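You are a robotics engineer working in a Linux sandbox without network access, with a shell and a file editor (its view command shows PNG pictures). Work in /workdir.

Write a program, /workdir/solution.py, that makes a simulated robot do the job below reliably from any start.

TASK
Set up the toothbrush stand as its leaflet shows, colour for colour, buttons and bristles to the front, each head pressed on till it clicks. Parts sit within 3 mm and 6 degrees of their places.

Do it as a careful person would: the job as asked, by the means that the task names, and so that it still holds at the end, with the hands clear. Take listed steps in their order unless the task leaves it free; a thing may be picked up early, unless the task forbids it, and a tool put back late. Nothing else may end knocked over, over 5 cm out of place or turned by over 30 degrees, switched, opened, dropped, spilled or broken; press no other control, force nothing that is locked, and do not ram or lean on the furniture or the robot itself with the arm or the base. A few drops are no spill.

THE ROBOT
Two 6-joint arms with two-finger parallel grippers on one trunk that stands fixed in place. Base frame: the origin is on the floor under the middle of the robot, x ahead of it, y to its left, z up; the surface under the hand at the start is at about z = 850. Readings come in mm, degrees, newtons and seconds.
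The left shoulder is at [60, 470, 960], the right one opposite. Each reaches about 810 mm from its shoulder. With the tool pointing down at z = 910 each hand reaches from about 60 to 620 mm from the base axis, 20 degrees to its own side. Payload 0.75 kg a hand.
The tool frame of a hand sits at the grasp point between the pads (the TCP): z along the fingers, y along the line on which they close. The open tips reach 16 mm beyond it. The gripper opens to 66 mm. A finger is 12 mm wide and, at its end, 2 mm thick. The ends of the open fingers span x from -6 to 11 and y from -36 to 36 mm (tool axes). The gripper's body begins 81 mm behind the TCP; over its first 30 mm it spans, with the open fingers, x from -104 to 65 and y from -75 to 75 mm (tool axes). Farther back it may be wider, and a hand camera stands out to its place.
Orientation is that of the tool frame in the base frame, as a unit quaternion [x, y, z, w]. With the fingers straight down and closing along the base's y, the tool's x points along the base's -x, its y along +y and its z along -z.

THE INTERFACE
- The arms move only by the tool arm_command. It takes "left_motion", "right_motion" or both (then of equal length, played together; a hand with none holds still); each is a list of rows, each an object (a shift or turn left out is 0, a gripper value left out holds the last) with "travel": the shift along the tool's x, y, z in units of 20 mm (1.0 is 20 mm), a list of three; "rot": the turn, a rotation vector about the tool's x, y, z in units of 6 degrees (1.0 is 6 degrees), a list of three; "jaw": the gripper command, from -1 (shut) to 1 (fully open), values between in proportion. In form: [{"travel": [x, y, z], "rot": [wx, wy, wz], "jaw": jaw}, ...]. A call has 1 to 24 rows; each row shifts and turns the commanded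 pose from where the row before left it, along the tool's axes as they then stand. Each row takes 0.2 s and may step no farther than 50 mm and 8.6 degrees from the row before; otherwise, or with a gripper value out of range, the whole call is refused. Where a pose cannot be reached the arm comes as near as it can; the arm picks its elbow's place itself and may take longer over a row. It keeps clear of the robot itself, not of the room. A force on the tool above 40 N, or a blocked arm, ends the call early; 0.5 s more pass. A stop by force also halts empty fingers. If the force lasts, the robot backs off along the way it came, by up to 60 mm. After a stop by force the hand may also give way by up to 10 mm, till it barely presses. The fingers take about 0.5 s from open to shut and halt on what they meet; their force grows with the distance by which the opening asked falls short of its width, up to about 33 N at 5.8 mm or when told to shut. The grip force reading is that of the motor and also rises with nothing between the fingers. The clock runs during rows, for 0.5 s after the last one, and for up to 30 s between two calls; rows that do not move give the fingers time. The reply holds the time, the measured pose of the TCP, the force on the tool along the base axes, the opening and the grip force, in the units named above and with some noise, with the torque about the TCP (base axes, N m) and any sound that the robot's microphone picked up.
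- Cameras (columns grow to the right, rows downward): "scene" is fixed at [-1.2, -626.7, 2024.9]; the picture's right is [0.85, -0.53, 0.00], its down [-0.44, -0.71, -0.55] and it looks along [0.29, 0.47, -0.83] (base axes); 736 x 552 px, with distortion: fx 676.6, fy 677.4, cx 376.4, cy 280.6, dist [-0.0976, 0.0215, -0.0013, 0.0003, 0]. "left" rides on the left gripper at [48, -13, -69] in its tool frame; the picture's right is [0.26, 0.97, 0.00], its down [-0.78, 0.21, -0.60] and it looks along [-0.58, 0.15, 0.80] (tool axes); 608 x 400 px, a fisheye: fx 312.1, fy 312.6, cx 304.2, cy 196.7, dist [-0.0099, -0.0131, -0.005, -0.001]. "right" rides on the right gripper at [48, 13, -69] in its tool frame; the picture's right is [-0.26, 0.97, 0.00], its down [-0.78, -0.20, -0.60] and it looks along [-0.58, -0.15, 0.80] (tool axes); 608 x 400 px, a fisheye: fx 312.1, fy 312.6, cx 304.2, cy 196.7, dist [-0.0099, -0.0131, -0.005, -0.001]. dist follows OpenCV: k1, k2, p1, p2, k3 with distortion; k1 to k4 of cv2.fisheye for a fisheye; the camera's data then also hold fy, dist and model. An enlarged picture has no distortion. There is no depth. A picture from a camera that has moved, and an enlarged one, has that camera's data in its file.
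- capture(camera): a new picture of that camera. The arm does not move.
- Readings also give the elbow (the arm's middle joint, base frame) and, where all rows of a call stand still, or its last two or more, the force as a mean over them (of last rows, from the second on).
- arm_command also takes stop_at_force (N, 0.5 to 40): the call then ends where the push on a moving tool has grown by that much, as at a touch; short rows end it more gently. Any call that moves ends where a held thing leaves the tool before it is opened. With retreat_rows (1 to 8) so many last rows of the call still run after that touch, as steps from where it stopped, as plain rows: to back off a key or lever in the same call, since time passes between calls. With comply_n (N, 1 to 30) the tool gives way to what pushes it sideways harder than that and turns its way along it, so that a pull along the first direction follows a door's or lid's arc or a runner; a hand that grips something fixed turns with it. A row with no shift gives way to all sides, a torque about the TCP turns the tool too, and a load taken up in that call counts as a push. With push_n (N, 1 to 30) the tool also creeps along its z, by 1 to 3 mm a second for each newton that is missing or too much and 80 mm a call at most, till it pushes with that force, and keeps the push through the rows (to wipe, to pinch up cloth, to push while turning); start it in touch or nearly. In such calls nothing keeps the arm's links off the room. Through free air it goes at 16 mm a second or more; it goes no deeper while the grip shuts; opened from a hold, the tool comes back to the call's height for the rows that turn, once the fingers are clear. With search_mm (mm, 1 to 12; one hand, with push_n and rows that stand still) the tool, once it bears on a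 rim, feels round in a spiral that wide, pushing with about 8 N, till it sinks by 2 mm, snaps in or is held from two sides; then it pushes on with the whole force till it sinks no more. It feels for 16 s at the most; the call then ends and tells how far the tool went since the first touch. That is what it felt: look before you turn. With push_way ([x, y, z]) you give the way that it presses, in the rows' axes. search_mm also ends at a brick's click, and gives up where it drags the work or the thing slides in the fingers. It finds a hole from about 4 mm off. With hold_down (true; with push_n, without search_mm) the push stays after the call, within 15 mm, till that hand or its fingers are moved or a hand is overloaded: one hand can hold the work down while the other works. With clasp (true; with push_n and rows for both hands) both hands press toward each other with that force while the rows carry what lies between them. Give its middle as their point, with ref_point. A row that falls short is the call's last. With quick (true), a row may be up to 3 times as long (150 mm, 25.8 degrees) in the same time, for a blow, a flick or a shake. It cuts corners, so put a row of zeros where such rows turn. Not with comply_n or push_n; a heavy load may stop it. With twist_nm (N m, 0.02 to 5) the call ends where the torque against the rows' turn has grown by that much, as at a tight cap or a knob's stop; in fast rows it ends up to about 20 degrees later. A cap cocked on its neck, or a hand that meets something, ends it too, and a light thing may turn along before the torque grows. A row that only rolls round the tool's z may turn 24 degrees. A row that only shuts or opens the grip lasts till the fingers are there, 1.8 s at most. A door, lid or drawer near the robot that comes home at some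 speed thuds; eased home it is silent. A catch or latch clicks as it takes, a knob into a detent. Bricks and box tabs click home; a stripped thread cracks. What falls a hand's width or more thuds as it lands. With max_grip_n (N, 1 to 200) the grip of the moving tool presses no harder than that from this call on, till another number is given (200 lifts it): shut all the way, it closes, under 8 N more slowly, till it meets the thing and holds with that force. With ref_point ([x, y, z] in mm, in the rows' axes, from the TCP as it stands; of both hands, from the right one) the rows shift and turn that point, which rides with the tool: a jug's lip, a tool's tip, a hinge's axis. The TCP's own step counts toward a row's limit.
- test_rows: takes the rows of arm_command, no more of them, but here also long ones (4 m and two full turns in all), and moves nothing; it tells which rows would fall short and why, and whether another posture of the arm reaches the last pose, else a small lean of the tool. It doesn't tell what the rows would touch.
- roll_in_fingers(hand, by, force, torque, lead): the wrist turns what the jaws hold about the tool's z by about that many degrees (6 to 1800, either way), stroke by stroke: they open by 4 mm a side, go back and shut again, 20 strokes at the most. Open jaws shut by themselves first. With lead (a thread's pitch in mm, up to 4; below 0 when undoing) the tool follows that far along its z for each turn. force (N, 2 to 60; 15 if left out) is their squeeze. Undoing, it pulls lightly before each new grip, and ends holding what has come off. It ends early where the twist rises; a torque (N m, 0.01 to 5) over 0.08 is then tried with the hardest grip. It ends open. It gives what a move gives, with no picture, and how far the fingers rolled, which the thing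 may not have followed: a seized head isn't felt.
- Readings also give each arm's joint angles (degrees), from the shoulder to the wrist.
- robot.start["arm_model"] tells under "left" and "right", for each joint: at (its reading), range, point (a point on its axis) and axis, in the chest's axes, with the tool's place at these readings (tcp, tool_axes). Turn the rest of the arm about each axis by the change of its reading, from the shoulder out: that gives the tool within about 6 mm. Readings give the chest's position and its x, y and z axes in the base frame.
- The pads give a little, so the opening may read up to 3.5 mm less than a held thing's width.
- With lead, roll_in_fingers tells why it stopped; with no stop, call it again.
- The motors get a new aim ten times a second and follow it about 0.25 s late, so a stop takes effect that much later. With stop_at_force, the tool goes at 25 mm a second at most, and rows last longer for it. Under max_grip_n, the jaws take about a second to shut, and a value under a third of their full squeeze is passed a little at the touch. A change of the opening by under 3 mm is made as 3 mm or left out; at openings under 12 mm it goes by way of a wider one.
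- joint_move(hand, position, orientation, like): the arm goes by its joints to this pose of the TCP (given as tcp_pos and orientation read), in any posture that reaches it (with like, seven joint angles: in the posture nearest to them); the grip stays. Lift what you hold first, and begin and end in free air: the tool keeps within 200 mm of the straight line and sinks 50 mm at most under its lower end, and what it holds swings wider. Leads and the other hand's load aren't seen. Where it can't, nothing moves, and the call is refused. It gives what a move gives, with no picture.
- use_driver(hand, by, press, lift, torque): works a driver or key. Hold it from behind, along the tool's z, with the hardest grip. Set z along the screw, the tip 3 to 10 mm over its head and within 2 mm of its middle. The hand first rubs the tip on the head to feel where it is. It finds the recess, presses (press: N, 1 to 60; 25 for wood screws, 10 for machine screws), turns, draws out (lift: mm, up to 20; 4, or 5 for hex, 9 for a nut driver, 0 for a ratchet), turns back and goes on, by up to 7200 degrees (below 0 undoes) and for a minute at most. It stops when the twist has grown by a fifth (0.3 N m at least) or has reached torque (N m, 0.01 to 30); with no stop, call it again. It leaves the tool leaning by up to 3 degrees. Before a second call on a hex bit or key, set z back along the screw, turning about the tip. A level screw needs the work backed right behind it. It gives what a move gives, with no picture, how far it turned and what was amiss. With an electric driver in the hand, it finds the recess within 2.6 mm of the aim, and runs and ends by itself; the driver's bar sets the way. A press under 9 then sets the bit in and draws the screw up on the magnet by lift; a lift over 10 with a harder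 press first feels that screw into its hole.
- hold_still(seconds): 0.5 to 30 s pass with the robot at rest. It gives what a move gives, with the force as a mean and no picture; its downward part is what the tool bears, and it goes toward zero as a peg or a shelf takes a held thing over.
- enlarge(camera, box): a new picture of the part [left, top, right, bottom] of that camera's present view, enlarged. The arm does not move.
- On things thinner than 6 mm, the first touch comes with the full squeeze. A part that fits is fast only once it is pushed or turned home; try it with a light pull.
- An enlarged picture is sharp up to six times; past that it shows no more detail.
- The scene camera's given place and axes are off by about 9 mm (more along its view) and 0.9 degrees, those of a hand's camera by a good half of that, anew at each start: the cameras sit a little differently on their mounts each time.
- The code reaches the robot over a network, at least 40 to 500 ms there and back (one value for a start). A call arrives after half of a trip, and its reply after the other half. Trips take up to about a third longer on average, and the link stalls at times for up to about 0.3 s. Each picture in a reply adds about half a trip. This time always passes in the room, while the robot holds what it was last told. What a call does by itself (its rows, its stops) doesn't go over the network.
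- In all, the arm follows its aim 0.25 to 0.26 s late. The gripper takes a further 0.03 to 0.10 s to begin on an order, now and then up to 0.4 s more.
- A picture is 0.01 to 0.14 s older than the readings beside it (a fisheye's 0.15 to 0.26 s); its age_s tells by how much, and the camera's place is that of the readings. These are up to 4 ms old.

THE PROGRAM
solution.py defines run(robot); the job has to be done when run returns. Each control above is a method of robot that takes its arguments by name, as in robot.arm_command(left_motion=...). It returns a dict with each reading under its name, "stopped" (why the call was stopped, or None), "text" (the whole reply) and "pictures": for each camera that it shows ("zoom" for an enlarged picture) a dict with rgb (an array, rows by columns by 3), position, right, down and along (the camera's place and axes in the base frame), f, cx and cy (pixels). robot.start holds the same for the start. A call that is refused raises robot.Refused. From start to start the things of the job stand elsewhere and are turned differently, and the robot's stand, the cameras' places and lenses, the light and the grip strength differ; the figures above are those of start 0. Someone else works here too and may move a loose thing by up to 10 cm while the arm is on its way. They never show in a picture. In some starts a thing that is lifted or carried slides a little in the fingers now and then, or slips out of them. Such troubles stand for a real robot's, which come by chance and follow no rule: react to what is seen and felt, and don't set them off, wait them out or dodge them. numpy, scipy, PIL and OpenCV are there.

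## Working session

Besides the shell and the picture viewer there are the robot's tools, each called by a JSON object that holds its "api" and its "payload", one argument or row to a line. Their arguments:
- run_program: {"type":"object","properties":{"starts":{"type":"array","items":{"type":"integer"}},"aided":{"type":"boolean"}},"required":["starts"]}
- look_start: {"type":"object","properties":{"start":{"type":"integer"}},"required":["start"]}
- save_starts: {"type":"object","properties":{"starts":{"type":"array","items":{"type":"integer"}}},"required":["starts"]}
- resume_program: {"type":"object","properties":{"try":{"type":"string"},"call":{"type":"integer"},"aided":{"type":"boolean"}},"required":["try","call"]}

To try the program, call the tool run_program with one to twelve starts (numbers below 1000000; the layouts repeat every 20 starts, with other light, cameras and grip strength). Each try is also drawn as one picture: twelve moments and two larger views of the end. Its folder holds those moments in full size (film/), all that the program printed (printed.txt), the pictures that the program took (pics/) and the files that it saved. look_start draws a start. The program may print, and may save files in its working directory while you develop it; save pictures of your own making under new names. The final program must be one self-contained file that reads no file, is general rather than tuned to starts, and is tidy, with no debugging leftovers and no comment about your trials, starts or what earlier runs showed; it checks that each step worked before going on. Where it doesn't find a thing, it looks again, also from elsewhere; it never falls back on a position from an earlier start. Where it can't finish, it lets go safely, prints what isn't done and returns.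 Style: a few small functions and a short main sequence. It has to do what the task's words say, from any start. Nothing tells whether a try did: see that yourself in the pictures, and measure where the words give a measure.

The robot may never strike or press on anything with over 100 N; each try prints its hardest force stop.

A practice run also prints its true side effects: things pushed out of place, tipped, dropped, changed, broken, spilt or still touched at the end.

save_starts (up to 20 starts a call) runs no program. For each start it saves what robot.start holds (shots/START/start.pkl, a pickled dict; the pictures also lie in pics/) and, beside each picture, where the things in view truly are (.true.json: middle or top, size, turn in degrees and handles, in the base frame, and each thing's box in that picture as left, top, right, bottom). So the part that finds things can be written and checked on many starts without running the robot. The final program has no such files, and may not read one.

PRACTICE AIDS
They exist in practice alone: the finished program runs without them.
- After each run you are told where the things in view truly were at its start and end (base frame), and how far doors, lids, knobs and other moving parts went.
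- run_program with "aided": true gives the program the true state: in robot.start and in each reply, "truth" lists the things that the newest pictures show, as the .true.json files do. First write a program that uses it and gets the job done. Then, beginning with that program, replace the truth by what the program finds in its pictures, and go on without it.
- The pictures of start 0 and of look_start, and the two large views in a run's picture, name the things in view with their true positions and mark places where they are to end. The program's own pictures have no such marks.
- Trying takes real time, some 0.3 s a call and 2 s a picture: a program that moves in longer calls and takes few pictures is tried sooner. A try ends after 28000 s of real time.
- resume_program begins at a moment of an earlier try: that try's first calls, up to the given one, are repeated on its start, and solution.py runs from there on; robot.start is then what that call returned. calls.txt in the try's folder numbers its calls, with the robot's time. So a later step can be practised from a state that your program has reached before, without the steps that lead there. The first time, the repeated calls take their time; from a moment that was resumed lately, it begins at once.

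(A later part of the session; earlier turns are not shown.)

```bash
cd /workdir; cat src/d_see.py src/e_arm.py
```

```text
from c_parts import *  # DEV

# ---------------------------------------------------------------- pictures

def likeness(tones, wanted):
    return 1 / (1 + ((((tones - wanted) / (0.3, 0.09, 0.09)) ** 2).sum(-1) / 6) ** 2)


class Picture:
    """A picture with its lens, and the edges in it."""

    def __init__(self, data):
        self.rgb = data["rgb"]
        self.place = pose(np.array([data["right"], data["down"], data["along"]]).T, data["position"])
        self.place[:3, :3] = rot(rotvec(self.place))
        self.fisheye, self.dist = data.get("model") == "fisheye", data.get("dist")
        self.focal = np.array([data["f"], data.get("fy", data["f"])])
        self.centre = np.array([data["cx"], data["cy"]])
        self.size = np.array(self.rgb.shape[1::-1])
        level = np.log(self.rgb.astype(np.float32) + 30)
        self.tones = level @ np.float32([[0.3, 0.9, -0.45], [0.5, -0.9, -0.45], [0.2, 0, 0.9]])
        self.smooth = cv2.GaussianBlur(self.tones, (0, 0), 0.7)
        self.cache = {}

    def project(self, points):
        """Pixels of points given in the camera's axes."""
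        xy, z = points[..., :2], points[..., 2:]
        if not self.fisheye:
            return self.centre + self.focal * xy / np.maximum(z, 1e-3)
        r = norm(xy)[..., None] + 1e-9
        t = np.arctan2(r, z)
        return self.centre + self.focal * xy / r * t * np.polyval([*self.dist[::-1], 1], np.minimum(t, 1.2) ** 2)

    def holds(self, pixels, margin=3):
        inside = ((pixels > margin) & (pixels < self.size - 1 - margin)).all(-1)
        if self.fisheye:
            inside &= norm((pixels - self.centre) / self.focal) < 0.97
        return inside

    def match(self, pixels, tones):
        """How much the pixels look like the tones."""
        u, v = np.moveaxis((pixels + 0.5).clip(0, self.size - 1).astype(int), -1, 0)
        return likeness(self.smooth[v, u], tones)

    def edge_maps(self, level):
        """Edge strength across each of eight directions, spread over 2 ** level pixels."""
        if level not in self.cache:
            step = 2 ** max(level - 1, 0)
            tones = self.tones if level < 2 else cv2.GaussianBlur(self.tones, (0, 0), step / 3)[::step, ::step]
            gx, gy = (cv2.Sobel(tones, -1, i, 1 - i, scale=1 / 8) for i in (1, 0))
            xx, xy, yy = (cv2.transform(a * b, np.ones((1, 3))) for a, b in ((gx, gx), (gx, gy), (gy, gy)))
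            maps = []
            for a in np.arange(8) * np.pi / 8:
                c, s = np.float32([np.cos(a), np.sin(a)])
                across = c * c * xx + 2 * c * s * xy + s * s * yy
                strength = across / (xx + yy + 0.03 ** 2) * (across / (xx + yy + 1e-9)) ** 2
                if level:
                    strength = cv2.dilate(strength, np.ones((3, 3), np.uint8))
                maps.append(cv2.GaussianBlur(strength, (0, 0), 1.0 if level else 0.7))
            self.cache[level] = np.array(maps), step
        return self.cache[level]

    def profiles(self, pixels, normals, reach):
        """The tones along each normal, in half-pixel steps."""
        steps = np.arange(-2 * reach, 2 * reach + 1) / 2
        tones = 0
        for side in (-1.5, 0, 1.5):
            at = (pixels + side * normals[:, ::-1] * (1, -1))[:, None] + steps[:, None] * normals[:, None]
            tones = tones + cv2.remap(self.tones, at.astype(np.float32), None, cv2.INTER_CUBIC,
                                      borderMode=cv2.BORDER_REPLICATE) / 3
        return steps, tones


class Outline:
    """Points on the edges of a shape that a picture should show, with the shape at T in the camera's axes."""

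    def __init__(self, shape, T, picture, screens=(), count=500):
        eye = inv(T)[:3, 3]
        facing = shape.sides[..., :3] @ eye + shape.sides[..., 3] > 0
        rim = (facing[:, 0] != facing[:, 1]) & shape.outer
        edges = np.flatnonzero((rim | shape.sharp & (facing[:, 0] | ~shape.outer)) & shape.painted)
        a, b = shape.ends[edges, 0], shape.ends[edges, 1]
        pieces = np.ceil(norm(b - a) / 8).astype(int)
        part = np.arange(pieces.sum()) - np.repeat(np.cumsum(pieces) - pieces, pieces)
        edges, way = np.repeat(edges, pieces), np.repeat((b - a) / pieces[:, None], pieces, 0)
        a = np.repeat(a, pieces, 0) + way * part[:, None]
        ua, ub = picture.project(apply(T, a)), picture.project(apply(T, a + way))
        near = picture.holds(ua, -20) & picture.holds(ub, -20) | picture.holds((ua + ub) / 2)
        length = norm(ub - ua) * near
        run = np.cumsum(length)
        self.spacing = max(run[-1] / count, 1.5)
        at = np.arange(self.spacing / 2, run[-1], self.spacing)
        i = np.searchsorted(run, at)
        points = a[i] + way[i] * (1 - (run[i] - at) / length[i])[:, None]
        bare = ~shape.hides(points, eye)
        seen = bare & picture.holds(picture.project(apply(T, points)))
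        for other, S, grow in screens:
            if seen.any():
                seen[seen] = ~other.hides(apply(inv(S) @ T, points[seen]), inv(S)[:3, 3], grow)
        self.share = seen.sum() / max(bare.sum(), 1) * (norm(way) @ near) / norm(way).sum()
        self.picture, self.points, self.edge = picture, points[seen], edges[i[seen]]
        self.way = way[i[seen]] / norm(way[i[seen]])[:, None]
        self.out = shape.sides[self.edge, :, :3].sum(1)
        self.rim, self.tones = rim[self.edge], shape.tones[self.edge]
        self.place(T)

    def place(self, T):
        """Pixels, outward normals and how the pixels move with a nudge of the shape."""
        near = self.picture.project(apply(T, self.points[:, None] + 0.01 * np.eye(4, 3, -1)))
        self.pixels, slope = near[:, 0], (near[:, 1:] - near[:, :1]).transpose(0, 2, 1) / 0.01
        self.motion = np.concatenate([slope, np.cross(self.points[:, None], slope)], 2)
        along, out = (np.einsum("nij,nj->ni", slope, v) for v in (self.way, self.out))
        normals = along[:, ::-1] * (1, -1) / (norm(along)[:, None] + 1e-9)
        self.normals = normals * np.where((normals * out).sum(1) < 0, -1, 1)[:, None]
        self.rate = np.einsum("ni,nij->nj", self.normals, self.motion)

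    def scores(self, nudges, level):
        """How well the outline lies on edges, with its own colours inside, after each nudge."""
        maps, step = self.picture.edge_maps(level)
        some = slice(None, None, len(self.points) // 100 + 1)
        at = self.pixels[some] + np.tensordot(nudges, self.motion[some], (1, 2))
        u, v = np.moveaxis((at / step + 0.5).clip(0, np.array(maps.shape[:0:-1]) - 1).astype(int), -1, 0)
        way = np.round(heading(self.normals[some].T) * 8 / np.pi).astype(int) % 8
        inner = at[:, ::3] - (2 + step / 2) * self.normals[some][::3]
        return maps[way, v, u].mean(1) + 0.3 * self.picture.match(inner, self.tones[some][::3]).mean(1)

    def misses(self, sigma):
        """Distance along each normal to the likeliest edge, the trust in it and the colour's match inside it."""
        steps, tones = self.picture.profiles(self.pixels, self.normals, int(np.ceil(2.5 * sigma)) + 2)
        strength = norm(tones[:, 2:] - tones[:, :-2])
        left, mid, right, steps = strength[:, 2:-4], strength[:, 3:-3], strength[:, 4:-2], steps[4:-4]
        match = likeness(tones[:, :-8], self.tones[:, None])
        worth = (mid >= left) * (mid > right) * mid / (mid + 0.06) * np.exp(-0.5 * (steps / sigma) ** 2)
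        worth *= np.where(self.rim[:, None], 0.4 + 0.6 * match, 1)
        n, k = np.arange(len(mid)), worth.argmax(1)
        left, mid, right = left[n, k], mid[n, k], right[n, k]
        miss = steps[k] + 0.25 * ((left - right) / (left - 2 * mid + right - 1e-9)).clip(-1, 1)
        return miss, (worth[n, k] > 0) * mid ** 4 / (mid ** 4 + 0.05 ** 4), match[n, k]


def search(shape, T, L, picture, screens):
    """Coarse to fine search for the nudge L z that lays the outline best on the picture's edges."""
    z, spread, rng = np.zeros(6), np.eye(6) * 1.4, np.random.default_rng(0)
    for _ in range(6):
        outline = Outline(shape, nudged(T, L @ z), picture, screens, 250)
        if len(outline.points) < 15:
            break
        reach = np.sqrt(((outline.motion @ L @ spread) ** 2).sum((1, 2)).mean())
        if reach < 1.5:
            break
        level = int(np.clip(np.log2(reach / 2.5) + 0.5, 0, 4))
        steps = np.vstack([np.zeros(6), rng.standard_normal((800, 6)) @ spread.T])
        merit = outline.scores(steps @ L.T, level) - 0.002 * ((z + steps) ** 2).sum(1)
        best = steps[np.argsort(-merit)[:12]]
        z = z + best[0]
        spread = root(0.5 * (best - best[0]).T @ (best - best[0]) / 11 + 0.08 * spread @ spread.T)
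    return z


class Fit:
    """The pose of a shape near T that best explains a picture; T is doubtful by the covariance cov."""

    def __init__(self, shape, T, cov, picture, screens):
        L = root(cov)
        self.T, self.length, self.share, self.edges, self.colour = T, 0, 0, 0, 0
        z = search(shape, T, L, picture, screens)
        scale = picture.focal[0] / norm(apply(T, shape.middle))
        for n, sigma in enumerate((2.5, 1.8, 1.3, 1.0, 1.0)):
            if n in (0, 3):
                outline = Outline(shape, nudged(T, L @ z), picture, screens)
                if len(outline.points) < 15:
                    return
            outline.place(nudged(T, L @ z))
            miss, trust, match = outline.misses(sigma)
            A, step = outline.rate @ L, np.zeros(6)
            unit = min(outline.spacing / 20, 40 / len(miss)) / (0.35 ** 2 + (0.1 * scale) ** 2)
            for _ in range(3):
                weight = unit * trust / (1 + ((miss - A @ step) / (0.7 * sigma + 0.05 * scale)) ** 2) ** 2
                step = np.linalg.solve(A.T @ (weight[:, None] * A) + np.eye(6), A.T @ (weight * miss) - z)
            z = z + step
        self.information = outline.rate.T @ (weight[:, None] * outline.rate)
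        self.pull = outline.rate.T @ (weight * (miss + A @ (z - step)))
        self.surprise, self.T, self.length, self.share = norm(z), nudged(T, L @ z), len(miss) * outline.spacing, outline.share
        self.edges = (trust * (np.abs(miss - A @ step) < 0.8 + 0.1 * scale)).mean()
        self.colour = match[outline.rim].sum() / max(outline.rim.sum(), 1)

    @property
    def quality(self):
        return self.edges * min(1, self.colour / 0.6)


def paint_scores(shape, poses, picture):
    """How well the shape's colours, and others around it, show at each of the poses (in the camera's axes)."""
    points, normals, tones = shape.paint
    turns = poses[:, :3, :3].transpose(0, 2, 1)
    points = points @ turns + poses[:, None, :3, 3]
    facing = (-((normals @ turns) * points).sum(2) / norm(points)).clip(0, 0.5)
    pixels = picture.project(points)
    inside = (facing * (picture.match(pixels, tones) * picture.holds(pixels) - 0.3)).mean(1) / 0.14
    ways = lathe((1, 0), n=10)[:, :2]
    margin = 2 + 3 * picture.focal[0] / norm(poses[:, :3, 3])
    halo = np.take_along_axis(pixels, (pixels @ ways.T).argmax(1)[..., None], 1) + margin[:, None, None] * ways
    halo = np.concatenate([halo, (halo + np.roll(halo, 1, 1)) / 2], 1)
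    return inside - picture.match(halo, tones[0]).mean(1)


def colour_sightings(shape, rests, spots, picture, camera):
    """Scores by colour, with the poses: each one of the rests, shifted to one of the spots."""
    body = shape.solids[0]
    probe = body.middle + lathe((0.37 * np.ptp(body.points, axis=0)[:2].min(), 0), n=5)
    for rest in rests:
        pixels = picture.project(apply(inv(camera), spots[:, None] + apply(rest, probe)))
        match = (picture.match(pixels, TONES[body.colour]) * picture.holds(pixels)).mean(1)
        keep = np.flatnonzero(match > 0.45)
        poses = np.tile(rest, (len(keep), 1, 1))
        poses[:, :3, 3] += spots[keep]
        poses = poses[::len(poses) // 1500 + 1]
        yield from zip(paint_scores(shape, inv(camera) @ poses, picture), poses)


def edge_sightings(shape, rests, spots, picture, camera):
    """The same by edges, for a flat thing; the picture is first redrawn as if it looked straight down."""
    down, f = pose(np.diag([1.0, -1, -1]), camera[:3, 3]), (camera[2, 3] - TABLE) / 2.2
    v, u = np.mgrid[-190:190, -190:190]
    at = picture.project(apply(inv(camera) @ down, np.dstack([u, v, 0 * u + f]))).astype(np.float32)
    plan = Picture({"rgb": cv2.remap(picture.rgb, at, None, cv2.INTER_LINEAR), "f": f, "cx": 190, "cy": 190,
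                    **dict(zip(("right", "down", "along", "position"), down[:3].T))})
    spots = spots[picture.holds(picture.project(apply(inv(camera), spots + TABLE * UP)))]
    below = camera[:3, 3] * (1, 1, 0)
    for rest in rests if len(spots) else []:
        outline = Outline(shape, inv(down) @ shift(*below) @ rest, plan)
        scores = outline.scores(np.c_[(spots - below) @ rest[:3, :3], 0 * spots], 1)
        yield scores.max(), shift(*spots[scores.argmax()]) @ rest


def likeliest(sightings, points, count):
    """The best few poses that put the points in different places."""
    best = []
    for score, T in sorted(sightings, key=lambda s: -s[0]):
        if score < 0.15 or len(best) == count:
            break
        if all(norm(apply(T, points) - apply(other, points)).max() > 20 for other in best):
            best.append(T)
    return best
from d_see import *  # DEV

# ---------------------------------------------------------------- the arms

UPPER, CROOK, FOREARM, HAND = np.hypot(300, 59.55), np.arctan2(59.55, 300), 300.0, 199.8
LOWEST, HIGHEST = np.array([[-170, -95, 24, -165, 10, -170], [170, 64, 165, 165, 120, 170]]) * DEG
FRICTION = np.array([0.3, 0.62, 0.38, 0.1, 0.05, 0.35]) * DEG  # how far each joint trails its aim
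STIFFNESS = np.array([130, 270, 230, 45, 70, 10]) * 1000.0  # N mm per radian
WEIGHTS = np.array([12.5, 9.2, 6.0])  # N, as borne at the elbow, the wrist and the middle of the hand


def aimed(p, azimuth, tilt):
    """The tool at p with level jaws, leaning from straight down towards the azimuth."""
    return pose(rz(azimuth) @ ry(np.pi - tilt), p)


def linkage(shoulder, q):
    """The tool's pose, and a point on each joint's axis with that axis."""
    waist = rz(q[0])
    elbow = shoulder + waist @ ry(q[1] + CROOK)[:, 2] * UPPER
    fore = waist @ ry(q[1] + q[2])
    wrist, rolled = elbow + fore[:, 2] * FOREARM, fore @ rz(q[3])
    R = rolled @ ry(q[4]) @ rz(q[5])
    axes = np.array([UP, waist[:, 1], waist[:, 1], fore[:, 2], rolled[:, 1], R[:, 2]])
    return pose(R, wrist + R[:, 2] * HAND), np.array([shoulder, shoulder, elbow, wrist, wrist, wrist]), axes


def angles(shoulder, T, flip=1):
    """The joint angles for a pose of the tool; beyond reach the elbow comes out straight."""
    wrist = T[:3, 3] - HAND * T[:3, 2] - shoulder
    d, slope = norm(wrist), np.arctan2(norm(wrist[:2]), wrist[2])
    a, b = (np.arccos(np.clip((u * u + d * d - v * v) / (2 * u * d), -1, 1)) for u, v in ((UPPER, FOREARM), (FOREARM, UPPER)))
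    M = (rz(heading(wrist)) @ ry(slope + b)).T @ T[:3, :3]
    return np.array([heading(wrist), slope - a - CROOK, a + b + CROOK, np.arctan2(flip * M[1, 2], flip * M[0, 2]),
                     flip * lean(M), np.arctan2(flip * M[2, 1], -flip * M[2, 0])])


class Motors:
    """One arm as its motors know it: what they read, and what they must be told to get somewhere."""

    def __init__(self, robot, hand):
        self.robot, self.hand, self.side = robot, hand, 1 if hand == "left" else -1
        self.shoulder = np.array([60.0, 470.0 * self.side, 960.0])
        self.bias, self.way = np.zeros(6), np.zeros(6)
        self.note(robot.start)
        self.aim = self.q - self.sag(self.q)

    def note(self, reply):
        reading = {key[len(self.hand) + 1:]: value for key, value in reply.items() if key.startswith(self.hand + "_")}
        self.read = pose(Rotation.from_quat(reading["orientation"]).as_matrix(), reading["tcp_pos"])
        self.posture = reading["joint angles"]
        self.q = angles(self.shoulder, self.read, np.copysign(1, self.posture[5]))
        self.width, self.force = reading["gripper_width"], np.array(reading["force"])

    def place(self, q):
        return linkage(self.shoulder, q)[0]

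    def sag(self, q):
        T, points, axes = linkage(self.shoulder, q)
        arms = np.array([points[2] - points[1], points[3] - points[2], 100 * T[:3, 2]]) * WEIGHTS[:, None]
        moments = np.cross(np.cumsum(arms[::-1], 0)[::-1], -UP)
        return (moments[[0, 0, 1, 2, 2, 2]] * axes).sum(1) / STIFFNESS

    def give(self, q, force, point):
        """How far the aim has to lie beyond q for the tool to push with a force at a point."""
        _, points, axes = linkage(self.shoulder, q)
        return np.cross(axes, point - points) @ force / STIFFNESS

    def aims(self, path, extra=0.0):
        """Aims that make the joints pass along a path against their sag and friction."""
        aims, last = [], self.q
        for q in path:
            self.way = np.clip((q - last) / (0.08 * DEG), -1, 1)
            aims.append(q - self.sag(q) + self.bias + self.way * FRICTION)
            last = q
        return np.add(aims, extra)

    def rows(self, aims):
        """The rows of arm_command that lead through the aims."""
        rows = []
        for aim in aims:
            A, B = self.place(self.aim), self.place(aim)
            step = offset(A, B)
            n = int(max(norm(step[:3]) / 48, norm(step[3:]) / (8.4 * DEG))) + 1
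            for k in range(n):
                travel = rot(step[3:] * k / n).T @ step[:3] / n
                rows.append({"travel": (travel / 20).tolist(), "rot": (step[3:] / n / (6 * DEG)).tolist()})
            self.aim = aim
        return rows

    def learn(self, goal):
        """Take in how far the joints that moved freely came to rest from the goal."""
        self.bias += np.where(np.abs(self.way) > 0.99, 0.4, 0.2) * (goal - self.q).clip(-0.6 * DEG, 0.6 * DEG)
```

```bash
cd /workdir; cat src/f_world.py src/g_plan.py
```

```text
from e_arm import *  # DEV

# ---------------------------------------------------------------- what is known, and how well

def doubt(mm, degrees):
    return np.r_[np.broadcast_to(mm, 3), np.broadcast_to(degrees, 3) * DEG]


SLACK = doubt(1.0, 0.25)
FIT_ERROR = np.diag(doubt(0.12, 0.1) ** 2)
ROOM = np.array([[225, -640], [690, 560]])


class Belief:
    """The joint covariance of all frames: a Kalman filter that calibrates the arms while it places the parts."""

    def __init__(self, size):
        self.frames, self.cov = [], np.zeros((6 * size, 6 * size))

    def absorb(self, fit, J):
        """Take in a fit of a pose that depends on the unknowns as J tells."""
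        link = self.cov @ J.T
        gain = link @ np.linalg.inv(np.eye(6) + fit.information @ (J @ link + FIT_ERROR))
        self.cov -= gain @ fit.information @ link.T
        self.cov = (self.cov + self.cov.T) / 2
        for frame in self.frames:
            frame.correct(gain[frame.slot] @ fit.pull)


class Frame:
    """A pose relative to a parent frame, or to the room. Its error is a twist in the parent's axes."""

    def __init__(self, belief, parent=None, local=np.eye(4), spread=np.zeros(6)):
        self.belief, self.slot = belief, slice(6 * len(belief.frames), 6 * len(belief.frames) + 6)
        belief.frames.append(self)
        self.reset(parent, local, spread)

    def reset(self, parent, local, spread):
        self.parent, self.local = parent, local
        self.forget(0, spread)

    def forget(self, keep, spread, about=np.eye(4)):
        """Keep a share of what is known of the frame and add new doubt, given about a place in its own axes."""
        self.belief.cov[self.slot] *= keep
        self.belief.cov[:, self.slot] *= keep
        L = adjoint(self.local @ about) * spread
        self.belief.cov[self.slot, self.slot] += L @ L.T

    def correct(self, d):
        self.local = nudged(self.local, adjoint(inv(self.local)) @ d)

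    @property
    def pose(self):
        return self.parent.pose @ self.local if self.parent else self.local

    def twists(self):
        return adjoint(self.parent.pose) if self.parent else np.eye(6)

    def sway(self):
        """How the frame moves in the room with each of the belief's unknowns."""
        J = self.parent.sway() if self.parent else np.zeros((6, len(self.belief.cov)))
        J[:, self.slot] = self.twists()
        return J

    def against(self, other):
        """How the frame moves, in its own axes, as seen from another."""
        return adjoint(inv(self.pose)) @ (self.sway() - (other.sway() if other else 0))

    def spread(self, other):
        J = self.against(other)
        return np.sqrt(np.diag(J @ self.belief.cov @ J.T).clip(0))

    def attach(self, parent):
        """Go with another parent from now on."""
        local = inv(parent.pose) @ self.pose if parent else self.pose
        J, cov = adjoint(local) @ self.against(parent), self.belief.cov
        cov[self.slot] = J @ cov
        cov[:, self.slot] = cov @ J.T
        self.parent, self.local = parent, local


class Chain(Frame):
    """An arm's links, whose joints stand off their readings by unknown angles."""

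    def __init__(self, belief, motors):
        super().__init__(belief, spread=np.array([1.2, 0.4, 0.4, 3.0, 1.8, 3.5]) * DEG)
        self.motors, self.errors = motors, np.zeros(6)

    def correct(self, d):
        self.errors = self.errors + d

    @property
    def pose(self):
        return self.motors.place(self.motors.q + self.errors)

    def twists(self):
        _, points, axes = linkage(self.motors.shoulder, self.motors.q + self.errors)
        return np.c_[np.cross(points, axes), axes].T


class Thing(Frame):
    def __init__(self, belief, name, kind):
        super().__init__(belief)
        self.name, self.kind, self.shape = name, kind, kind.shape
        self.known, self.placed, self.turn_known = False, False, False

    def loosen(self, mm, degrees):
        self.forget(1, doubt(mm, degrees), shift(*self.shape.middle))

    @property
    def middle(self):
        return apply(self.pose, self.shape.middle)


class Arm(Motors):
    """An arm as it truly stands."""

    def __init__(self, robot, hand, belief):
        super().__init__(robot, hand)
        self.lens = Picture(robot.start["pictures"][hand])
        self.mount = inv(self.read) @ self.lens.place
        self.chain = Chain(belief, self)
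        self.tool = Frame(belief, self.chain, spread=SLACK)
        self.camera = Frame(belief, self.tool, self.mount, doubt((3.5, 3.5, 6), 0.45))
        self.held, self.heard = None, ""

    def update(self, reply):
        """Take in new readings; the error that the model doesn't explain changes as the arm travels."""
        before = self.read
        self.note(reply)
        keep = np.exp(-norm(offset(before, self.read) * (1, 1, 1, 200, 200, 200)) / 500)
        self.tool.local = nudged(np.eye(4), keep * offset(np.eye(4), self.tool.local))
        self.tool.forget(keep, np.sqrt(1 - keep ** 2) * SLACK)

    def joints(self, T):
        """The readings at which the tool truly is at T."""
        return angles(self.shoulder, T @ inv(self.tool.local)) - self.chain.errors

    def truly(self, q):
        return self.place(q + self.chain.errors) @ self.tool.local

    def reach(self, T):
        """The readings for T if the arm gets there, else None."""
        q = self.joints(T)
        return q if (q > LOWEST).all() and (q < HIGHEST).all() else None

    def line(self, T, step=6.0):
        """A straight path from here to T."""
        here = self.tool.pose
        d = offset(here, T)
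        n = int(max(norm(d[:3]) / step, norm(d[3:]) * 300 / step)) + 1
        return [self.joints(nudged(here, d * (k + 1) / n)) for k in range(n)]

    def sweep(self, corners):
        """A path from here through joint angles, eased at its corners."""
        path, last = [], self.q
        for q in corners:
            span = max(norm(self.place(q)[:3, 3] - self.place(last)[:3, 3]) / 26, np.abs(q - last).max() / (4 * DEG))
            n = int(span) + 2
            path += [last + (q - last) * (1 - np.cos(np.pi * (k + 1) / n)) / 2 for k in range(n)]
            last = q
        return path

    def send(self, rows, **options):
        """Play rows; false if the robot stopped them."""
        self.heard = ""
        for first in range(0, len(rows), 24):
            reply = self.robot.arm_command(**{self.hand + "_motion": rows[first:first + 24]}, **options)
            self.update(reply)
            self.heard += reply["text"]
            if reply["stopped"]:
                self.rest()
                return False
        return True

    def rest(self):
        """After a stop, tell the arm outright to stay where it is, so that its aim is known again."""
        self.aim = self.q - self.sag(self.q)
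        T = self.place(self.aim)
        with contextlib.suppress(self.robot.Refused):
            self.update(self.robot.joint_move(hand=self.hand, position=T[:3, 3].tolist(), like=list(self.posture),
                                              orientation=Rotation.from_matrix(T[:3, :3]).as_quat().tolist()))
            note("rest", self.read[:3, 3] - self.place(self.aim + self.sag(self.aim))[:3, 3])  # DEV

    def follow(self, path, extra=0.0, free=True):
        done = self.send(self.rows(self.aims(path, extra)) + [{}])
        note("follow", self, path[-1], free)  # DEV
        if done and free:
            self.learn(path[-1])
        return done

    def miss(self, T):
        """How far the fingertips, or the foot of what they hold, are from where they would be at T."""
        points = [(0, 0, 10)] + ([self.held.local[:3, 3]] if self.held else [])
        return norm(apply(T, points) - apply(self.tool.pose, points)).max()

    def settle(self, T, within=0.8, tries=5):
        self.follow(self.line(T))
        for _ in range(tries):
            if self.miss(T) < within:
                break
            self.follow([self.joints(T)])

    def jaws(self, width, **options):
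        return self.send([{"jaw": float(np.clip(width / 33 - 1, -1, 1))}, {}], **options)


class View:
    """A picture from a hand's camera, and the fitting of things to it."""

    def __init__(self, arm, things, data):
        self.arm, self.things, self.picture = arm, things, Picture(data)
        self.lens = inv(arm.read @ arm.mount) @ self.picture.place
        self.jaws = jaws_shape(round(arm.width, 1))

    @property
    def pose(self):
        return self.arm.camera.pose @ self.lens

    def screens(self, thing):
        """What may stand between the camera and a thing."""
        camera = inv(self.pose)
        screens = [(self.jaws, camera @ self.arm.tool.pose, 0.8 + norm(self.arm.camera.spread(self.arm.tool)[:3]))]
        at = apply(camera, thing.middle)
        for other in self.things:
            there = apply(camera, other.middle)
            apart = np.arccos(np.clip(at @ there / norm(at) / norm(there), -1, 1))
            if other is not thing and other.known and apart < 1.5 * (thing.shape.radius / norm(at) + other.shape.radius / norm(there)):
                screens.append((other.shape, camera @ other.pose, -0.3))
        return screens

    def fit(self, thing, screens=None):
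        J = thing.against(self.arm.camera)
        cov = J @ thing.belief.cov @ J.T + FIT_ERROR
        fit = Fit(thing.shape, inv(self.pose) @ thing.pose, cov, self.picture, self.screens(thing) if screens is None else screens)
        return fit, J

    def track(self, thing):
        """True if the thing is about where it was thought to be, False if it isn't, None if the view can't tell."""
        at = apply(inv(self.pose), thing.middle)
        margin = -self.picture.focal[0] * thing.shape.radius / norm(at)
        if norm(at) > 520 or not self.picture.holds(self.picture.project(at), margin) and norm(at) > 200:
            return None
        fit, J = self.fit(thing)
        note("track", self, thing, fit)  # DEV
        if fit.length < 40:
            return None
        if fit.quality > 0.5 and fit.surprise < 6:
            thing.belief.absorb(fit, J)
            return True
        return False if fit.quality < 0.35 or fit.length > 150 else None

    def find(self, thing):
        """Search the whole view for a thing that stands upright."""
        kind, shape = thing.kind, thing.shape
        step = np.clip(np.ptp(shape.solids[0].points, axis=0)[:2].min() / 7, 3, 7)
        spots = np.mgrid[ROOM[0, 0]:ROOM[1, 0]:step, ROOM[0, 1]:ROOM[1, 1]:step, :1].reshape(3, -1).T
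        spots = spots[norm(spots[:, :2] - self.pose[:2, 3]) < 330]
        for other in self.things:
            if other.known and other is not thing:
                spots = spots[other.shape.solids[0].distance(apply(inv(other.pose), spots + (0, 0, kind.level + 4))) > 4]
        rests = [pose(rz(kind.period * k / kind.tries - np.pi / 2), (0, 0, kind.level)) for k in range(kind.tries)]
        spread = doubt((step, step, 0.3 if shape is BASE else 2.5), (0.2, 0.2, 10 if kind.period else 0))
        best = None
        sightings, marks = (edge_sightings, shape.points) if shape is BASE else (colour_sightings, [shape.middle])
        for T in likeliest(sightings(shape, rests, spots, self.picture, self.pose), marks, 4):
            thing.reset(None, T, spread)
            fit, _ = self.fit(thing)
            note("find", self, thing, fit)  # DEV
            if fit.share > 0.55 and fit.quality > (best[0] if best else 0.57):
                best = fit.quality, T
        if best:
            thing.reset(None, best[1], spread)
            fit, J = self.fit(thing)
            thing.forget(1, doubt((300, 300, 0), (0, 0, 90 * bool(kind.period))))
            thing.belief.absorb(fit, J)
            thing.known, thing.turn_known = True, kind.period < 6 or shape is BASE
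        return bool(best)

    def find_turn(self, thing):
        """Try a thing at every turn about its axis, and take the one that stands out."""
        turns = np.arange(0, thing.kind.period - DEG, 10 * DEG)
        poses = np.array([inv(self.pose) @ thing.pose @ pose(rz(a)) for a in turns])
        screens, scores = self.screens(thing), []
        for T in poses:
            outline = Outline(thing.shape, T, self.picture, screens)
            miss, trust, match = outline.misses(1.5) if len(outline.points) else np.zeros((3, 1))
            scores.append(outline.spacing * (trust * (0.5 + 0.5 * match) * np.exp(-(miss / 1.5) ** 2) - 0.3).sum())
        scores = np.array(scores)
        best = scores.argmax()
        rivals = np.abs(wrap(turns - turns[best], thing.kind.period)) > 35 * DEG
        note("turn", thing.name, turns[best] / DEG, scores.round())  # DEV
        if scores[best] - scores[rivals].max() > 12:
            thing.local = thing.local @ pose(rz(turns[best]))
            thing.loosen(0.5, (0, 0, 7))
            thing.turn_known = bool(self.track(thing))
from f_world import *  # DEV

# ---------------------------------------------------------------- keeping clear

def balls(low, high, radius):
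    """Balls (x, y, z, r) that fill a box."""
    ticks = [np.linspace(a + radius - 2, b - radius + 2, int((b - a - 2 * radius + 4) / radius / 1.4) + 2) for a, b in zip(low, high)]
    return np.array([(*p, radius) for p in itertools.product(*ticks)])


def finger_balls(side):
    ends = np.vstack([finger(side, False), finger(side, True)[4:]]).reshape(-1, 4, 3)
    corners = np.vstack([np.linspace(a, b, int((a[0, 2] - b[0, 2]) / 5) + 1, endpoint=False) for a, b in zip(ends, ends[1:])])
    points = np.concatenate([corners, (corners + corners[:, [1, 3, 0, 2]]) / 2], 1).reshape(-1, 3)
    return np.c_[points, np.zeros(len(points))]


FINGERS = finger_balls(1), finger_balls(-1)
GRIPPER = np.vstack([balls((-38, -76, -100), (20, 76, -71), 12), balls((10, -25, -108), (34, 25, -86), 10),
                     balls((30, -22, -92), (65, 22, -69), 9), balls((-104, -22, -140), (-40, 22, -90), 14),
                     balls((-38, -40, -135), (20, 40, -100), 16), balls((-32, -32, -225), (32, 32, -135), 24)])
RIM = TABLE + 12  # all but the fingers stays above the rims of the trays
SIGHT = np.array([-np.sin(15 * DEG), 0, np.cos(15 * DEG)])  # the way past the fingers from a hand's camera


class Stuck(Exception):
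    """Something can't be done."""


class World:
    """The arms, the things around them, and ways between them."""

    def __init__(self, robot):
        names = ["base"] + [name for name in KINDS if name not in ("base", "head", "cover")] + ["head", "cover"] * 3
        self.robot, self.belief, self.fixtures = robot, Belief(len(names) + 7), []
        self.left, self.right = Arm(robot, "left", self.belief), Arm(robot, "right", self.belief)
        self.things = [Thing(self.belief, name, KINDS[name]) for name in names]
        self.base, self.probe = self.things[0], Frame(self.belief)

    def named(self, word):
        return [thing for thing in self.things if word in thing.name]

    def obstacles(self, skip=()):
        return self.fixtures + [(t.shape, t.pose) for t in self.things if t.known and t not in skip]

    def room(self, arm, path, width, obstacles, load=None, floor=TABLE + 5):
        """The clearance, up to 25 mm, of the arm and its load (points in the tool's axes) at each step of a path."""
        hand = np.vstack([f + (0, side * width / 2, 0, 0) for f, side in zip(FINGERS, (1, -1))] + [GRIPPER])
        if load is not None:
            hand = np.vstack([hand, np.c_[load, np.zeros(len(load))]])
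        points = []
        for q in path:
            T, joints, _ = linkage(arm.shoulder, q + arm.chain.errors)
            points.append(np.vstack([apply(T @ arm.tool.local, hand[:, :3]), np.linspace(joints[3], joints[2], 7)]))
        points, radii = np.array(points), np.r_[hand[:, 3], 45, 50, np.full(5, 38)]
        gaps = np.minimum(points[..., 2] - np.where(radii > 0, RIM + radii, floor), 25)
        for shape, T in obstacles:
            local = apply(inv(T), points)
            near = (np.abs(local - shape.middle) - (shape.high - shape.middle)).max(2) - radii < 25
            if near.any():
                gaps[near] = np.minimum(gaps[near], shape.distance(local[near]) - radii[np.nonzero(near)[1]])
        return gaps.min(1)

    def route(self, arm, goal):
        """Corners of a clear way to the joint angles goal: straight if that will do, else back and over."""
        load = apply(arm.held.local, arm.held.shape.paint[0]) if arm.held else None
        obstacles = self.obstacles([arm.held])
        first, last = self.room(arm, [arm.q, goal], arm.width, obstacles, load, TABLE)
        best = -np.inf, None
        for back, rise in sorted(itertools.product((0, 50, 110), (0, 40, 90, 150, 220, 290)), key=sum):
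            ends = [arm.truly(q) for q in (arm.q, goal)]
            top = min(T[2, 3] for T in ends) + rise
            vias = [arm.reach(shift(*-back * T[:2, 2], max(top - T[2, 3], 0)) @ T) for T in ends]
            corners = [arm.q] + [q for q in vias if q is not None] + [goal]
            path = np.vstack([np.linspace(a, b, int(np.abs(a - b).max() / (2 * DEG)) + 2) for a, b in zip(corners, corners[1:])])
            run = np.cumsum(np.r_[0, norm(np.diff([arm.place(q)[:3, 3] for q in path], axis=0))])
            needed = np.minimum(20, np.minimum(first + 0.15 * run, last + 0.15 * (run[-1] - run)))
            spare = (self.room(arm, path, arm.width, obstacles, load, TABLE) - needed).min()
            best = max(best, (spare, corners), key=lambda b: b[0])
            if spare > -2:
                break
        if best[0] < -12:
            raise Stuck(f"the {arm.hand} arm has no clear way")
        return [b for a, b in zip(best[1], best[1][1:]) if np.abs(a - b).max() > 0.2 * DEG or b is goal]

    def move(self, arm, T):
        if not arm.follow(arm.sweep(self.route(arm, arm.joints(T)))):
            raise Stuck(f"the {arm.hand} arm was stopped on its way")

    def park(self, arm):
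        self.move(arm, aimed((260, 490 * arm.side, 1190), 0, 10 * DEG))

    def viewpoints(self, arm, point, distance, azimuth, tilt, skip=()):
        """Clear poses from which the camera sees a point, the nearest to a wanted direction first."""
        obstacles = self.obstacles([arm.held])
        turns = itertools.product(np.arange(-90, 91, 15), np.arange(-60, 61, 10), (1, 1.25, 1.5))
        for a, t, far in sorted(turns, key=lambda c: np.hypot(c[0] / 2, c[1]) + 60 * c[2]):
            T = aimed((0, 0, 0), azimuth + a * DEG, tilt + t * DEG)
            T[:3, 3] = point - apply(T, arm.mount[:3, 3] + far * distance * SIGHT)
            q, eye = arm.reach(T), apply(T, arm.mount[:3, 3])
            if q is None or strain(q) > 1 or self.room(arm, [q], arm.width, obstacles)[0] < 20:
                continue
            if not any(shape.hides(apply(inv(S), [point]), apply(inv(S), eye), 3)[0] for shape, S in self.obstacles(skip)):
                yield T

    def view(self, arm, around=None, radius=0):
        """A picture from a hand's camera: all that it sees, or enlarged around a point."""
        if around is None:
            return View(arm, self.things, self.robot.capture(camera=arm.hand)["pictures"][arm.hand])
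        at, lens = apply(inv(arm.camera.pose), around), arm.lens
        half = np.clip(lens.focal[0] * radius / norm(at), 45, 190)
        middle = lens.project(at).clip(half, lens.size - 1 - half)
        box = np.r_[middle - half, middle + half].round().astype(int).tolist()
        return View(arm, self.things, self.robot.enlarge(camera=arm.hand, box=box)["pictures"]["zoom"])

    def look(self, arm, around=None, radius=0):
        """Take a picture and follow all things in it; view.seen tells which are there and which are not."""
        view = self.view(arm, around, radius)
        note("shot", self)  # DEV
        view.seen = {t: view.track(t) for t in sorted(self.things, key=lambda t: -t.shape.radius) if t.known}
        note("view", view)  # DEV
        return view


def strain(q):
    """How awkward a posture is: 0 at ease, over 1 near a limit or a singular wrist."""
    elbow, roll, pitch = q[2:5] / DEG
    return max((45 - elbow) / 18, (35 - pitch) / 18, (pitch - 100) / 17, (abs(roll) - 100) / 45, 0)
```

```bash
cd /workdir; cat src/h_survey.py src/i_base.py dev/hooks.py dev/lg.sh dev/truth.py dev/data.py solution.py mont.py; ls runs | tail -30
```

```text
from g_plan import *  # DEV

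# ---------------------------------------------------------------- finding things

def sees(world, arm, point, distance, azimuth, tilt, skip=()):
    """Move to a viewpoint and look; None if there is no such place."""
    for T in itertools.islice(world.viewpoints(arm, point, distance, azimuth, tilt, skip), 1):
        world.move(arm, T)
        return world.look(arm)


def find_fingers(world, view):
    """Tie a camera to the fingers that it shows."""
    jaws = world.probe
    jaws.reset(view.arm.tool, np.eye(4), doubt(0.25, 0.2))
    jaws.shape = view.jaws
    fit, J = view.fit(jaws, [])
    note("track", view, jaws, fit)  # DEV
    if fit.quality > 0.5:
        world.belief.absorb(fit, J)


def calibrate(world, arm):
    """Find the base and view it from several sides, which tells how the arm truly stands."""
    base, side = world.base, arm.side
    for x, y, azimuth in ((420, 0, -35), (440, -70, -35), (400, 70, -20), (480, 0, -60), (370, -60, -10)):
        view = sees(world, arm, np.array([x, y * side, TABLE]), 370, azimuth * side * DEG, 10 * DEG, world.things)
        found = view.seen.get(base) or view.find(base)
        note("view", view)  # DEV
        if found:
            break
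    else:
        raise Stuck("the base isn't to be seen")
    for distance, azimuth, tilt in ((300, -65, 0), (290, -35, 35), (300, 5, 15)):
        view = sees(world, arm, base.middle, distance, azimuth * side * DEG, tilt * DEG, [base])
    find_fingers(world, view)


def own_parts(world, arm):
    return [t for t in world.things[1:] if (t.name == "bar" or " " in t.name) == (arm is world.left)]


def survey(world, arm):
    """Find the parts on an arm's side of the table."""
    x, y = world.base.middle[0], arm.side
    for dx, dy, azimuth, tilt in ((0, 250, -10, 10), (0, 360, 10, 10), (-60, 120, -20, 0), (70, 280, -50, 0), (70, 300, 40, 0),
                                  (-40, 460, 0, 0), (-80, 280, 20, 0), (100, 420, 0, 10)):
        missing = [t for t in own_parts(world, arm) if not t.known]
        if not missing:
            return
        view = sees(world, arm, np.array([x + dx, y * dy, TABLE]), 380, azimuth * y * DEG, tilt * DEG, world.things)
        for thing in missing:
            view.find(thing)
        note("view", view)  # DEV


def furnish(world):
    """Note what is fixed around the parts: the collars that hold the handles and the leaflet behind the base."""
    handles = [t.pose[:3, 3] for t in world.named("handle")]
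    world.fixtures += [(COLLAR, shift(x, y, TABLE)) for x, y, _ in handles]
    left, right = min(y for _, y, _ in handles) - 46, max(t.pose[1, 3] for t in world.named("head")) + 42
    x = np.median([x for x, _, _ in handles])
    world.site = np.array([x - 30, (left + right) / 2, TABLE])
    world.fixtures.append((LEAFLET, shift(max(x + 140, apply(world.base.pose, BASE.points)[:, 0].max()), world.site[1], TABLE)))
from h_survey import *  # DEV

# ---------------------------------------------------------------- facing the base towards the robot

FACING = -85 * DEG
DRAG = 9.0  # N that it takes to slide the base
PLAY = 15 * DEG  # how far the open fingers turn in its pockets before the base follows


def fork(flip, tilt, lead=0.0):
    """The open hand in the base's axes, a finger in the tube's socket and one in the floss pocket."""
    hand = aimed((-34, 0, 0), flip * np.pi / 2, tilt * DEG) @ shift(-5, 0, -16)
    return pose(rz(lead), (66, TUBE_AT[1], DECK + 2)) @ hand


def base_stroke(world, poses, leads):
    """The arm and hold that take the base farthest through the poses, and that arm's path."""
    obstacles, best = world.obstacles([t for t in world.things if t is world.base or t.placed]), (0, None)
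    for arm, flip, tilt in itertools.product((world.left, world.right), (1, -1), (8, 16, 24, 32, 38)):
        above = shift(z=45) @ poses[0] @ fork(flip, tilt)
        path = [arm.reach(T) for T in [above] + [T @ fork(flip, tilt, lead) for T, lead in zip(poses, leads)]]
        path = list(itertools.takewhile(lambda q: q is not None and strain(q) < 0.8
                                        and world.room(arm, [q], 66, obstacles)[0] > 10, path))
        best = max(best, (len(path) - 0.12 * tilt, (arm, flip, tilt, path)), key=lambda b: b[0])
    if best[0] < 1:
        raise Stuck("the base's pockets are out of reach")
    return best[1]


def shove_base(world, to, turn):
    """Slide the base to a place and turn it there, as far as one hold allows."""
    base, start = world.base, world.base.pose
    way = to - start[:3, 3]
    slide = [shift(*way * s) @ start for s in np.linspace(0, 1, int(norm(way) / 8) + 2)]
    swing = [slide[-1] @ pose(rz(a)) for a in np.linspace(0, turn, int(abs(turn) / (4 * DEG)) + 1)[1:]]
    leads = [0] * len(slide) + [np.sign(turn) * PLAY * min(k / 3, 1) for k in range(len(swing))]
    arm, flip, tilt, path = base_stroke(world, slide + swing, leads)
    note("stroke", arm.hand, flip, tilt, len(path) - 1, len(slide), len(swing))  # DEV
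    arm.jaws(66)
    world.move(arm, arm.truly(path[0]))
    for height in (16, 0):
        world.look(arm)
        arm.settle(shift(z=height) @ base.pose @ fork(flip, tilt), 1.2, 3)
    drag = DRAG * way / (norm(way) + 10)
    pushes = [arm.give(q, drag * (k < len(slide)) - 2 * UP, arm.place(q)[:3, 3]) for k, q in enumerate(path[1:])]
    arm.follow(path[1:] + path[-1:], pushes + pushes[-1:], free=False)
    base.reset(None, (slide + swing)[len(path) - 2], doubt((8, 8, 0.3), (0.1, 0.1, 6)))
    arm.follow(arm.line(base.pose @ fork(flip, tilt)), free=False)
    arm.follow(arm.line(shift(z=50) @ arm.tool.pose, 12))
    see_base(world, arm)
    world.park(arm)


def see_base(world, arm):
    for azimuth in (-40, -10, -70):
        view = sees(world, arm, world.base.middle, 330, azimuth * arm.side * DEG, 15 * DEG, world.things)
        if view and (view.seen[world.base] or view.find(world.base)):
            return
    raise Stuck("the base isn't to be seen")


def face_base(world):
    """Turn the base to face the robot, so that both hands get at all its places."""
    for _ in range(8):
        base = world.base.pose
        turn = wrap(FACING - heading(base[:, 0]))
        note("base", base[:3, 3], world.site, turn / DEG)  # DEV
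        if abs(turn) < 12 * DEG and norm(base[:3, 3] - world.site) < 25:
            return
        shove_base(world, world.site + (10 * (abs(turn) > 12 * DEG), 0, 0), turn)
"""dev hooks: note() calls in the sources end up here"""
import builtins,os,pickle,time,sys
sys.path[:0]=['/workdir/src']
import numpy as np, cv2
cv2.setNumThreads(1)
from d_see import *
np.set_printoptions(precision=1,suppress=True,linewidth=220)
LOG=[]; S=dict(live=False,n=0,calls=0,fits=[],truth=None)
def say(*a):
    if S['live']:
        with open('log.txt','a') as f: print(f"[{S['calls']}]",*a,file=f)
def overlay(view):
    im=np.ascontiguousarray(view.picture.rgb[...,::-1])
    for t in view.things:
        if not t.known or norm(t.middle-view.pose[:3,3])>520: continue
        o=Outline(t.shape,inv(view.pose)@t.pose,view.picture,view.screens(t),300)
        if len(o.points)==0: continue
        m,tr,_=o.misses(1.5)
        for u,mm,tt in list(zip(o.pixels,m,tr))[::2]:
            cv2.circle(im,tuple(np.round(u*16).astype(int)),9,(0,255,0) if abs(mm)<1.3 and tt>.3 else (255,0,255),-1,cv2.LINE_AA,4)
    return im
def short(n): return ''.join(w[:4] if i==0 else w[0].upper() for i,w in enumerate(n.split()))
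def note(tag,*a):
    if not S['live']: LOG.append((tag,*a)); return
    if tag in('track','find'):
        v,t,f=a
        if f.length: S['fits'].append(f"{'?' if tag=='find' else ''}{short(getattr(t,'name','jaws'))} {f.edges:.2f}/{f.colour:.2f}/s{f.share:.1f}/z{f.surprise:.0f}".replace('0.','.'))
    elif tag=='view':
        S['n']+=1; v=a[0]; os.makedirs('ov',exist_ok=True); cv2.imwrite(f"ov/{S['n']:03d}.jpg",overlay(v),[1,88])
        say(f"view {S['n']} {v.arm.hand[0]}",' '.join(S['fits'])); S['fits']=[]
    elif tag=='follow':
        arm,q,free=a; d=arm.place(arm.q)[:3,3]-arm.place(q)[:3,3]
        say('  go',arm.place(q)[:3,3].round(),'miss',d,'dq',np.array2string((arm.q-q)/DEG,precision=2),'F',arm.force.round(),'w',arm.width,'' if free else 'contact')
    elif tag in('mark','shot'):
        w=a[0]; r=w.robot; objs=[w,w.left,w.right]
        for o in objs: o.robot=None
        for arm in objs[1:]: arm.lens.cache={}; arm.lens.tones=arm.lens.smooth=arm.lens.rgb=None
        os.makedirs('st',exist_ok=True); Saver(open(f"st/{'v' if tag=='shot' else ''}{S['calls']}.pkl",'wb')).dump(w)
        for o in objs: o.robot=r
        if tag=='mark': say('MARK',*a[1:],'cpu %.0f'%time.process_time())
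    else: say(tag,*a)
builtins.note=note
def fixed():
    import c_parts as c
    d={('shape',n):k.shape for n,k in c.KINDS.items()}; d.update({('kind',n):k for n,k in c.KINDS.items()}); d['collar',]=c.COLLAR; d['leaflet',]=c.LEAFLET
    return d
class Saver(pickle.Pickler):
    def persistent_id(s,o):
        if type(o).__name__ in('Shape','Kind'): return next((k for k,v in fixed().items() if v is o),('none',))
class Loader(pickle.Unpickler):
    def persistent_load(s,k): return fixed().get(k)
def load(path):
    w=Loader(open(path,'rb')).load()
    import c_parts as c
    for t in w.things: t.kind=c.KINDS[t.name]; t.shape=t.kind.shape
    return w
def shot(run,call):
    "the world before the picture of that call, and its view"
    import glob,json,f_world
    run=glob.glob(f'/workdir/runs/{run}*')[0]; w=load(f'{run}/st/v{call}.pkl'); d=pickle.load(open(f'{run}/st/p{call}.pkl','rb'))
    d['rgb']=cv2.imdecode(d['rgb'],1); return w,f_world.View(getattr(w,d['hand']),w.things,d)
class Rec:
    "wraps robot: counts and logs calls"
    def __init__(s,robot,calls=0):
        s._r=robot; s.start=robot.start; s.Refused=robot.Refused; s.f=open('log.pkl','wb'); S.update(live=True,calls=calls)
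    def __getattr__(s,name):
        def call(**kw):
            r=getattr(s._r,name)(**kw); S['calls']+=1
            for p in (r.get('pictures') or {}).values():
                os.makedirs('st',exist_ok=True); pickle.dump({**p,'hand':kw.get('camera'),'rgb':cv2.imencode('.png',p['rgb'])[1]},open(f"st/p{S['calls']}.pkl",'wb'))
            if r.get('truth'): S['truth']=r['truth']
            d={k:v for k,v in r.items() if k not in('pictures','scene','left','right','zoom')}
            pickle.dump((name,kw,d),s.f); s.f.flush()
            extra=[l for l in r['text'].splitlines() if any(w in l.lower() for w in('sound','click','thud','heard'))]
            if r['stopped'] or extra: say('!!',name,r['stopped'],*extra)
            return r
        return call
def restore(robot,path):
    w=load(path); robot=Rec(robot,int(os.path.basename(path)[:-4].lstrip('v')))
    for o in(w,w.left,w.right): o.robot=robot
    return w
#!/bin/bash
# lg.sh RUN pattern
for d in /workdir/runs/$1*; do echo "== $(basename $d) $(tail -1 $d/printed.txt | cut -c1-150)"; grep -E "$2" $d/log.txt | cut -c1-${3:-170}; done
import json,glob,sys; sys.path[:0]=['/workdir/src']
from a_geo import *
KEY={'base':'base','bar':'bar','white':'white','black':'black','pink':'pink','blue':'blue','green':'green','yellow':'yellow','cover':'cover','sonic':'head','cup':'cup','tube':'tube','floss':'floss'}
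def kind(n): return [v for k,v in KEY.items() if k in n.split()][0]
def layout(s):
    L={}
    for c in('scene','left','right'):
        for t in json.load(open(f'/workdir/shots/{s%20}/pics/000_{c}.true.json'))['things']:
            T=pose(rz(t['yaw']*DEG),[*t['centre'][:2],t['foot_top_z'][0]]); l=L.setdefault(kind(t['name']),[])
            if all(norm(T[:3,3]-U[:3,3])>3 for U in l): l.append(T)
    return L
if __name__=='__main__':
    for s in range(20):
        L=layout(s); print(s,[(k,len(L.get(k,[]))) for k in KEY.values() if len(L.get(k,[]))!=(3 if k in('cover','head') else 1)])
"survey data with calibrated cameras"
import sys,pickle,glob,json; sys.path[:0]=['/workdir/dev','/workdir/src']
from shapefit import *; from c_parts import *; from truth import layout; from mont import mont
SHAPES=dict(base=BASE,bar=BAR,head=HEAD,cover=COVER,cup=CUP,tube=TUBE,floss=FLOSS,**{k:handle_shape(k) for k in('white','black','pink')},**{k:Shape(sleeve(k,6.75,11,0,8.8)) for k in('blue','green','yellow')})
def survey(s): return pickle.load(open(glob.glob(f'/workdir/runs/01[34]_start{s}/D.pkl')[0],'rb'))
def things(s):
    L=layout(s); out=[]
    if s==0: L['blue']=[pose(p=(464,200,861))]
    if s==8: L['yellow']=[pose(p=(516,366,861))]
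    for k,l in L.items():
        for T in l: out.append((k,T@shift(y=dict(head=1.7,white=.4,black=.4,pink=.4).get(k,0))))
    hs=sorted([T for k,T in out if k=='head'],key=lambda T:-T[1,3])
    if len(hs)==2: out.append(('head',pose(hs[1][:3,:3]@rz(25*DEG),2*hs[1][:3,3]-hs[0][:3,3])))
    return out
def loadpic(f):
    d=json.load(open(f[:-4]+'.json')); d['rgb']=cv2.imread(f)[...,::-1].copy(); return Picture(d)
MOUNT=dict(left=pose(rot([-.544,-.4184,1.265]),[47.9,-12.8,-69.5]),right=pose(rot([-.4484,-.5828,1.759]),[47.8,12.5,-68.8]))
import os; os.environ['OMP_NUM_THREADS']=os.environ['OPENBLAS_NUM_THREADS']='1'
import sys; sys.path[:0]=['/workdir/dev','/workdir/src']
import hooks
from i_base import *
def run(robot):
    w=hooks.restore(robot,'/workdir/runs/023_start4/st/v50.pkl'); see_base(w,w.right); w.park(w.right)
    base=w.base; arm=w.left; tilt=25*DEG
    def hold(lead=0): return pose(rz(lead*DEG),(*FLOSS_AT,DECK+1.5))@aimed((0,0,0),np.pi,tilt)@shift(-7.2,0,-16.5)
    def hold(lead=0): return pose(rz(lead*DEG),(*FLOSS_AT,DECK+1.5))@aimed((0,0,0),np.pi,tilt)@shift(-7.2,0,-16.5)
    w.move(arm,shift(z=45)@base.pose@hold()); arm.jaws(40)
    for h in(16,0): w.look(arm); arm.settle(shift(z=h)@base.pose@hold(),1.2,3)
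    arm.jaws(0); note('width',arm.width); note('mark',w,'held')
    B=base.pose
    steps=[(0,l) for l in(5,10,15,20)]+[(a,min(20+a/2,32)) for a in range(4,64,4)]
    for k in range(0,len(steps),3):
        path=[arm.joints(B@pose(rz(a*DEG))@hold(l)) for a,l in steps[k:k+3]]
        ok=arm.follow(path,0.0,False); a,l=steps[k:k+3][-1]
        base.loosen((5,5,0),(0,0,10)); v=w.look(arm); R=inv(base.pose)@arm.tool.pose
        note('base',v.seen[base],base.pose[:3,3],'turned %.0f plan'%(heading((inv(B)@base.pose)[:,0])/DEG),a,l,'play %.0f'%(wrap(heading(R[:,1])+np.pi/2)/DEG),'tips',apply(R,[(2.3,arm.width/2,16.5),(2.3,-arm.width/2,16.5)]).ravel(),'strain %.1f'%strain(arm.q))
        if not ok: break
    arm.jaws(50)
import sys, cv2, numpy as np
def mont(ims, cols, size=None, labels=None):
    ims=[cv2.imread(i) if isinstance(i,str) else i for i in ims]
    if size: ims=[cv2.resize(i,(size,int(i.shape[0]*size/i.shape[1])),interpolation=cv2.INTER_AREA) for i in ims]
    h=max(i.shape[0] for i in ims); w=max(i.shape[1] for i in ims)
    rows=(len(ims)+cols-1)//cols
    M=np.zeros((rows*h,cols*w,3),np.uint8)
    for k,i in enumerate(ims):
        if i.ndim==2: i=cv2.cvtColor(i,cv2.COLOR_GRAY2BGR)
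        y,x=(k//cols)*h,(k%cols)*w
        M[y:y+i.shape[0],x:x+i.shape[1]]=i
        if labels: cv2.putText(M,str(labels[k]),(x+4,y+16),0,0.5,(0,255,255),1)
    return M
if __name__=='__main__':
    out,cols,size=sys.argv[1],int(sys.argv[2]),int(sys.argv[3])
    fs=sys.argv[4:]
    cv2.imwrite(out,mont(fs,cols,size or None,[f.split('/')[-1][:-4] for f in fs]))
013_start6
013_start7
013_start8
013_start9
014_start10
014_start11
014_start12
014_start13
014_start14
014_start15
014_start16
014_start17
014_start18
014_start19
015_start15
016_start12
016_start13
017_start13
017_start4
018_start4
019_start4
020_start4
021_start13
021_start2
021_start4
022_start4
023_start4
024_start4
025_start4
026_start4
```

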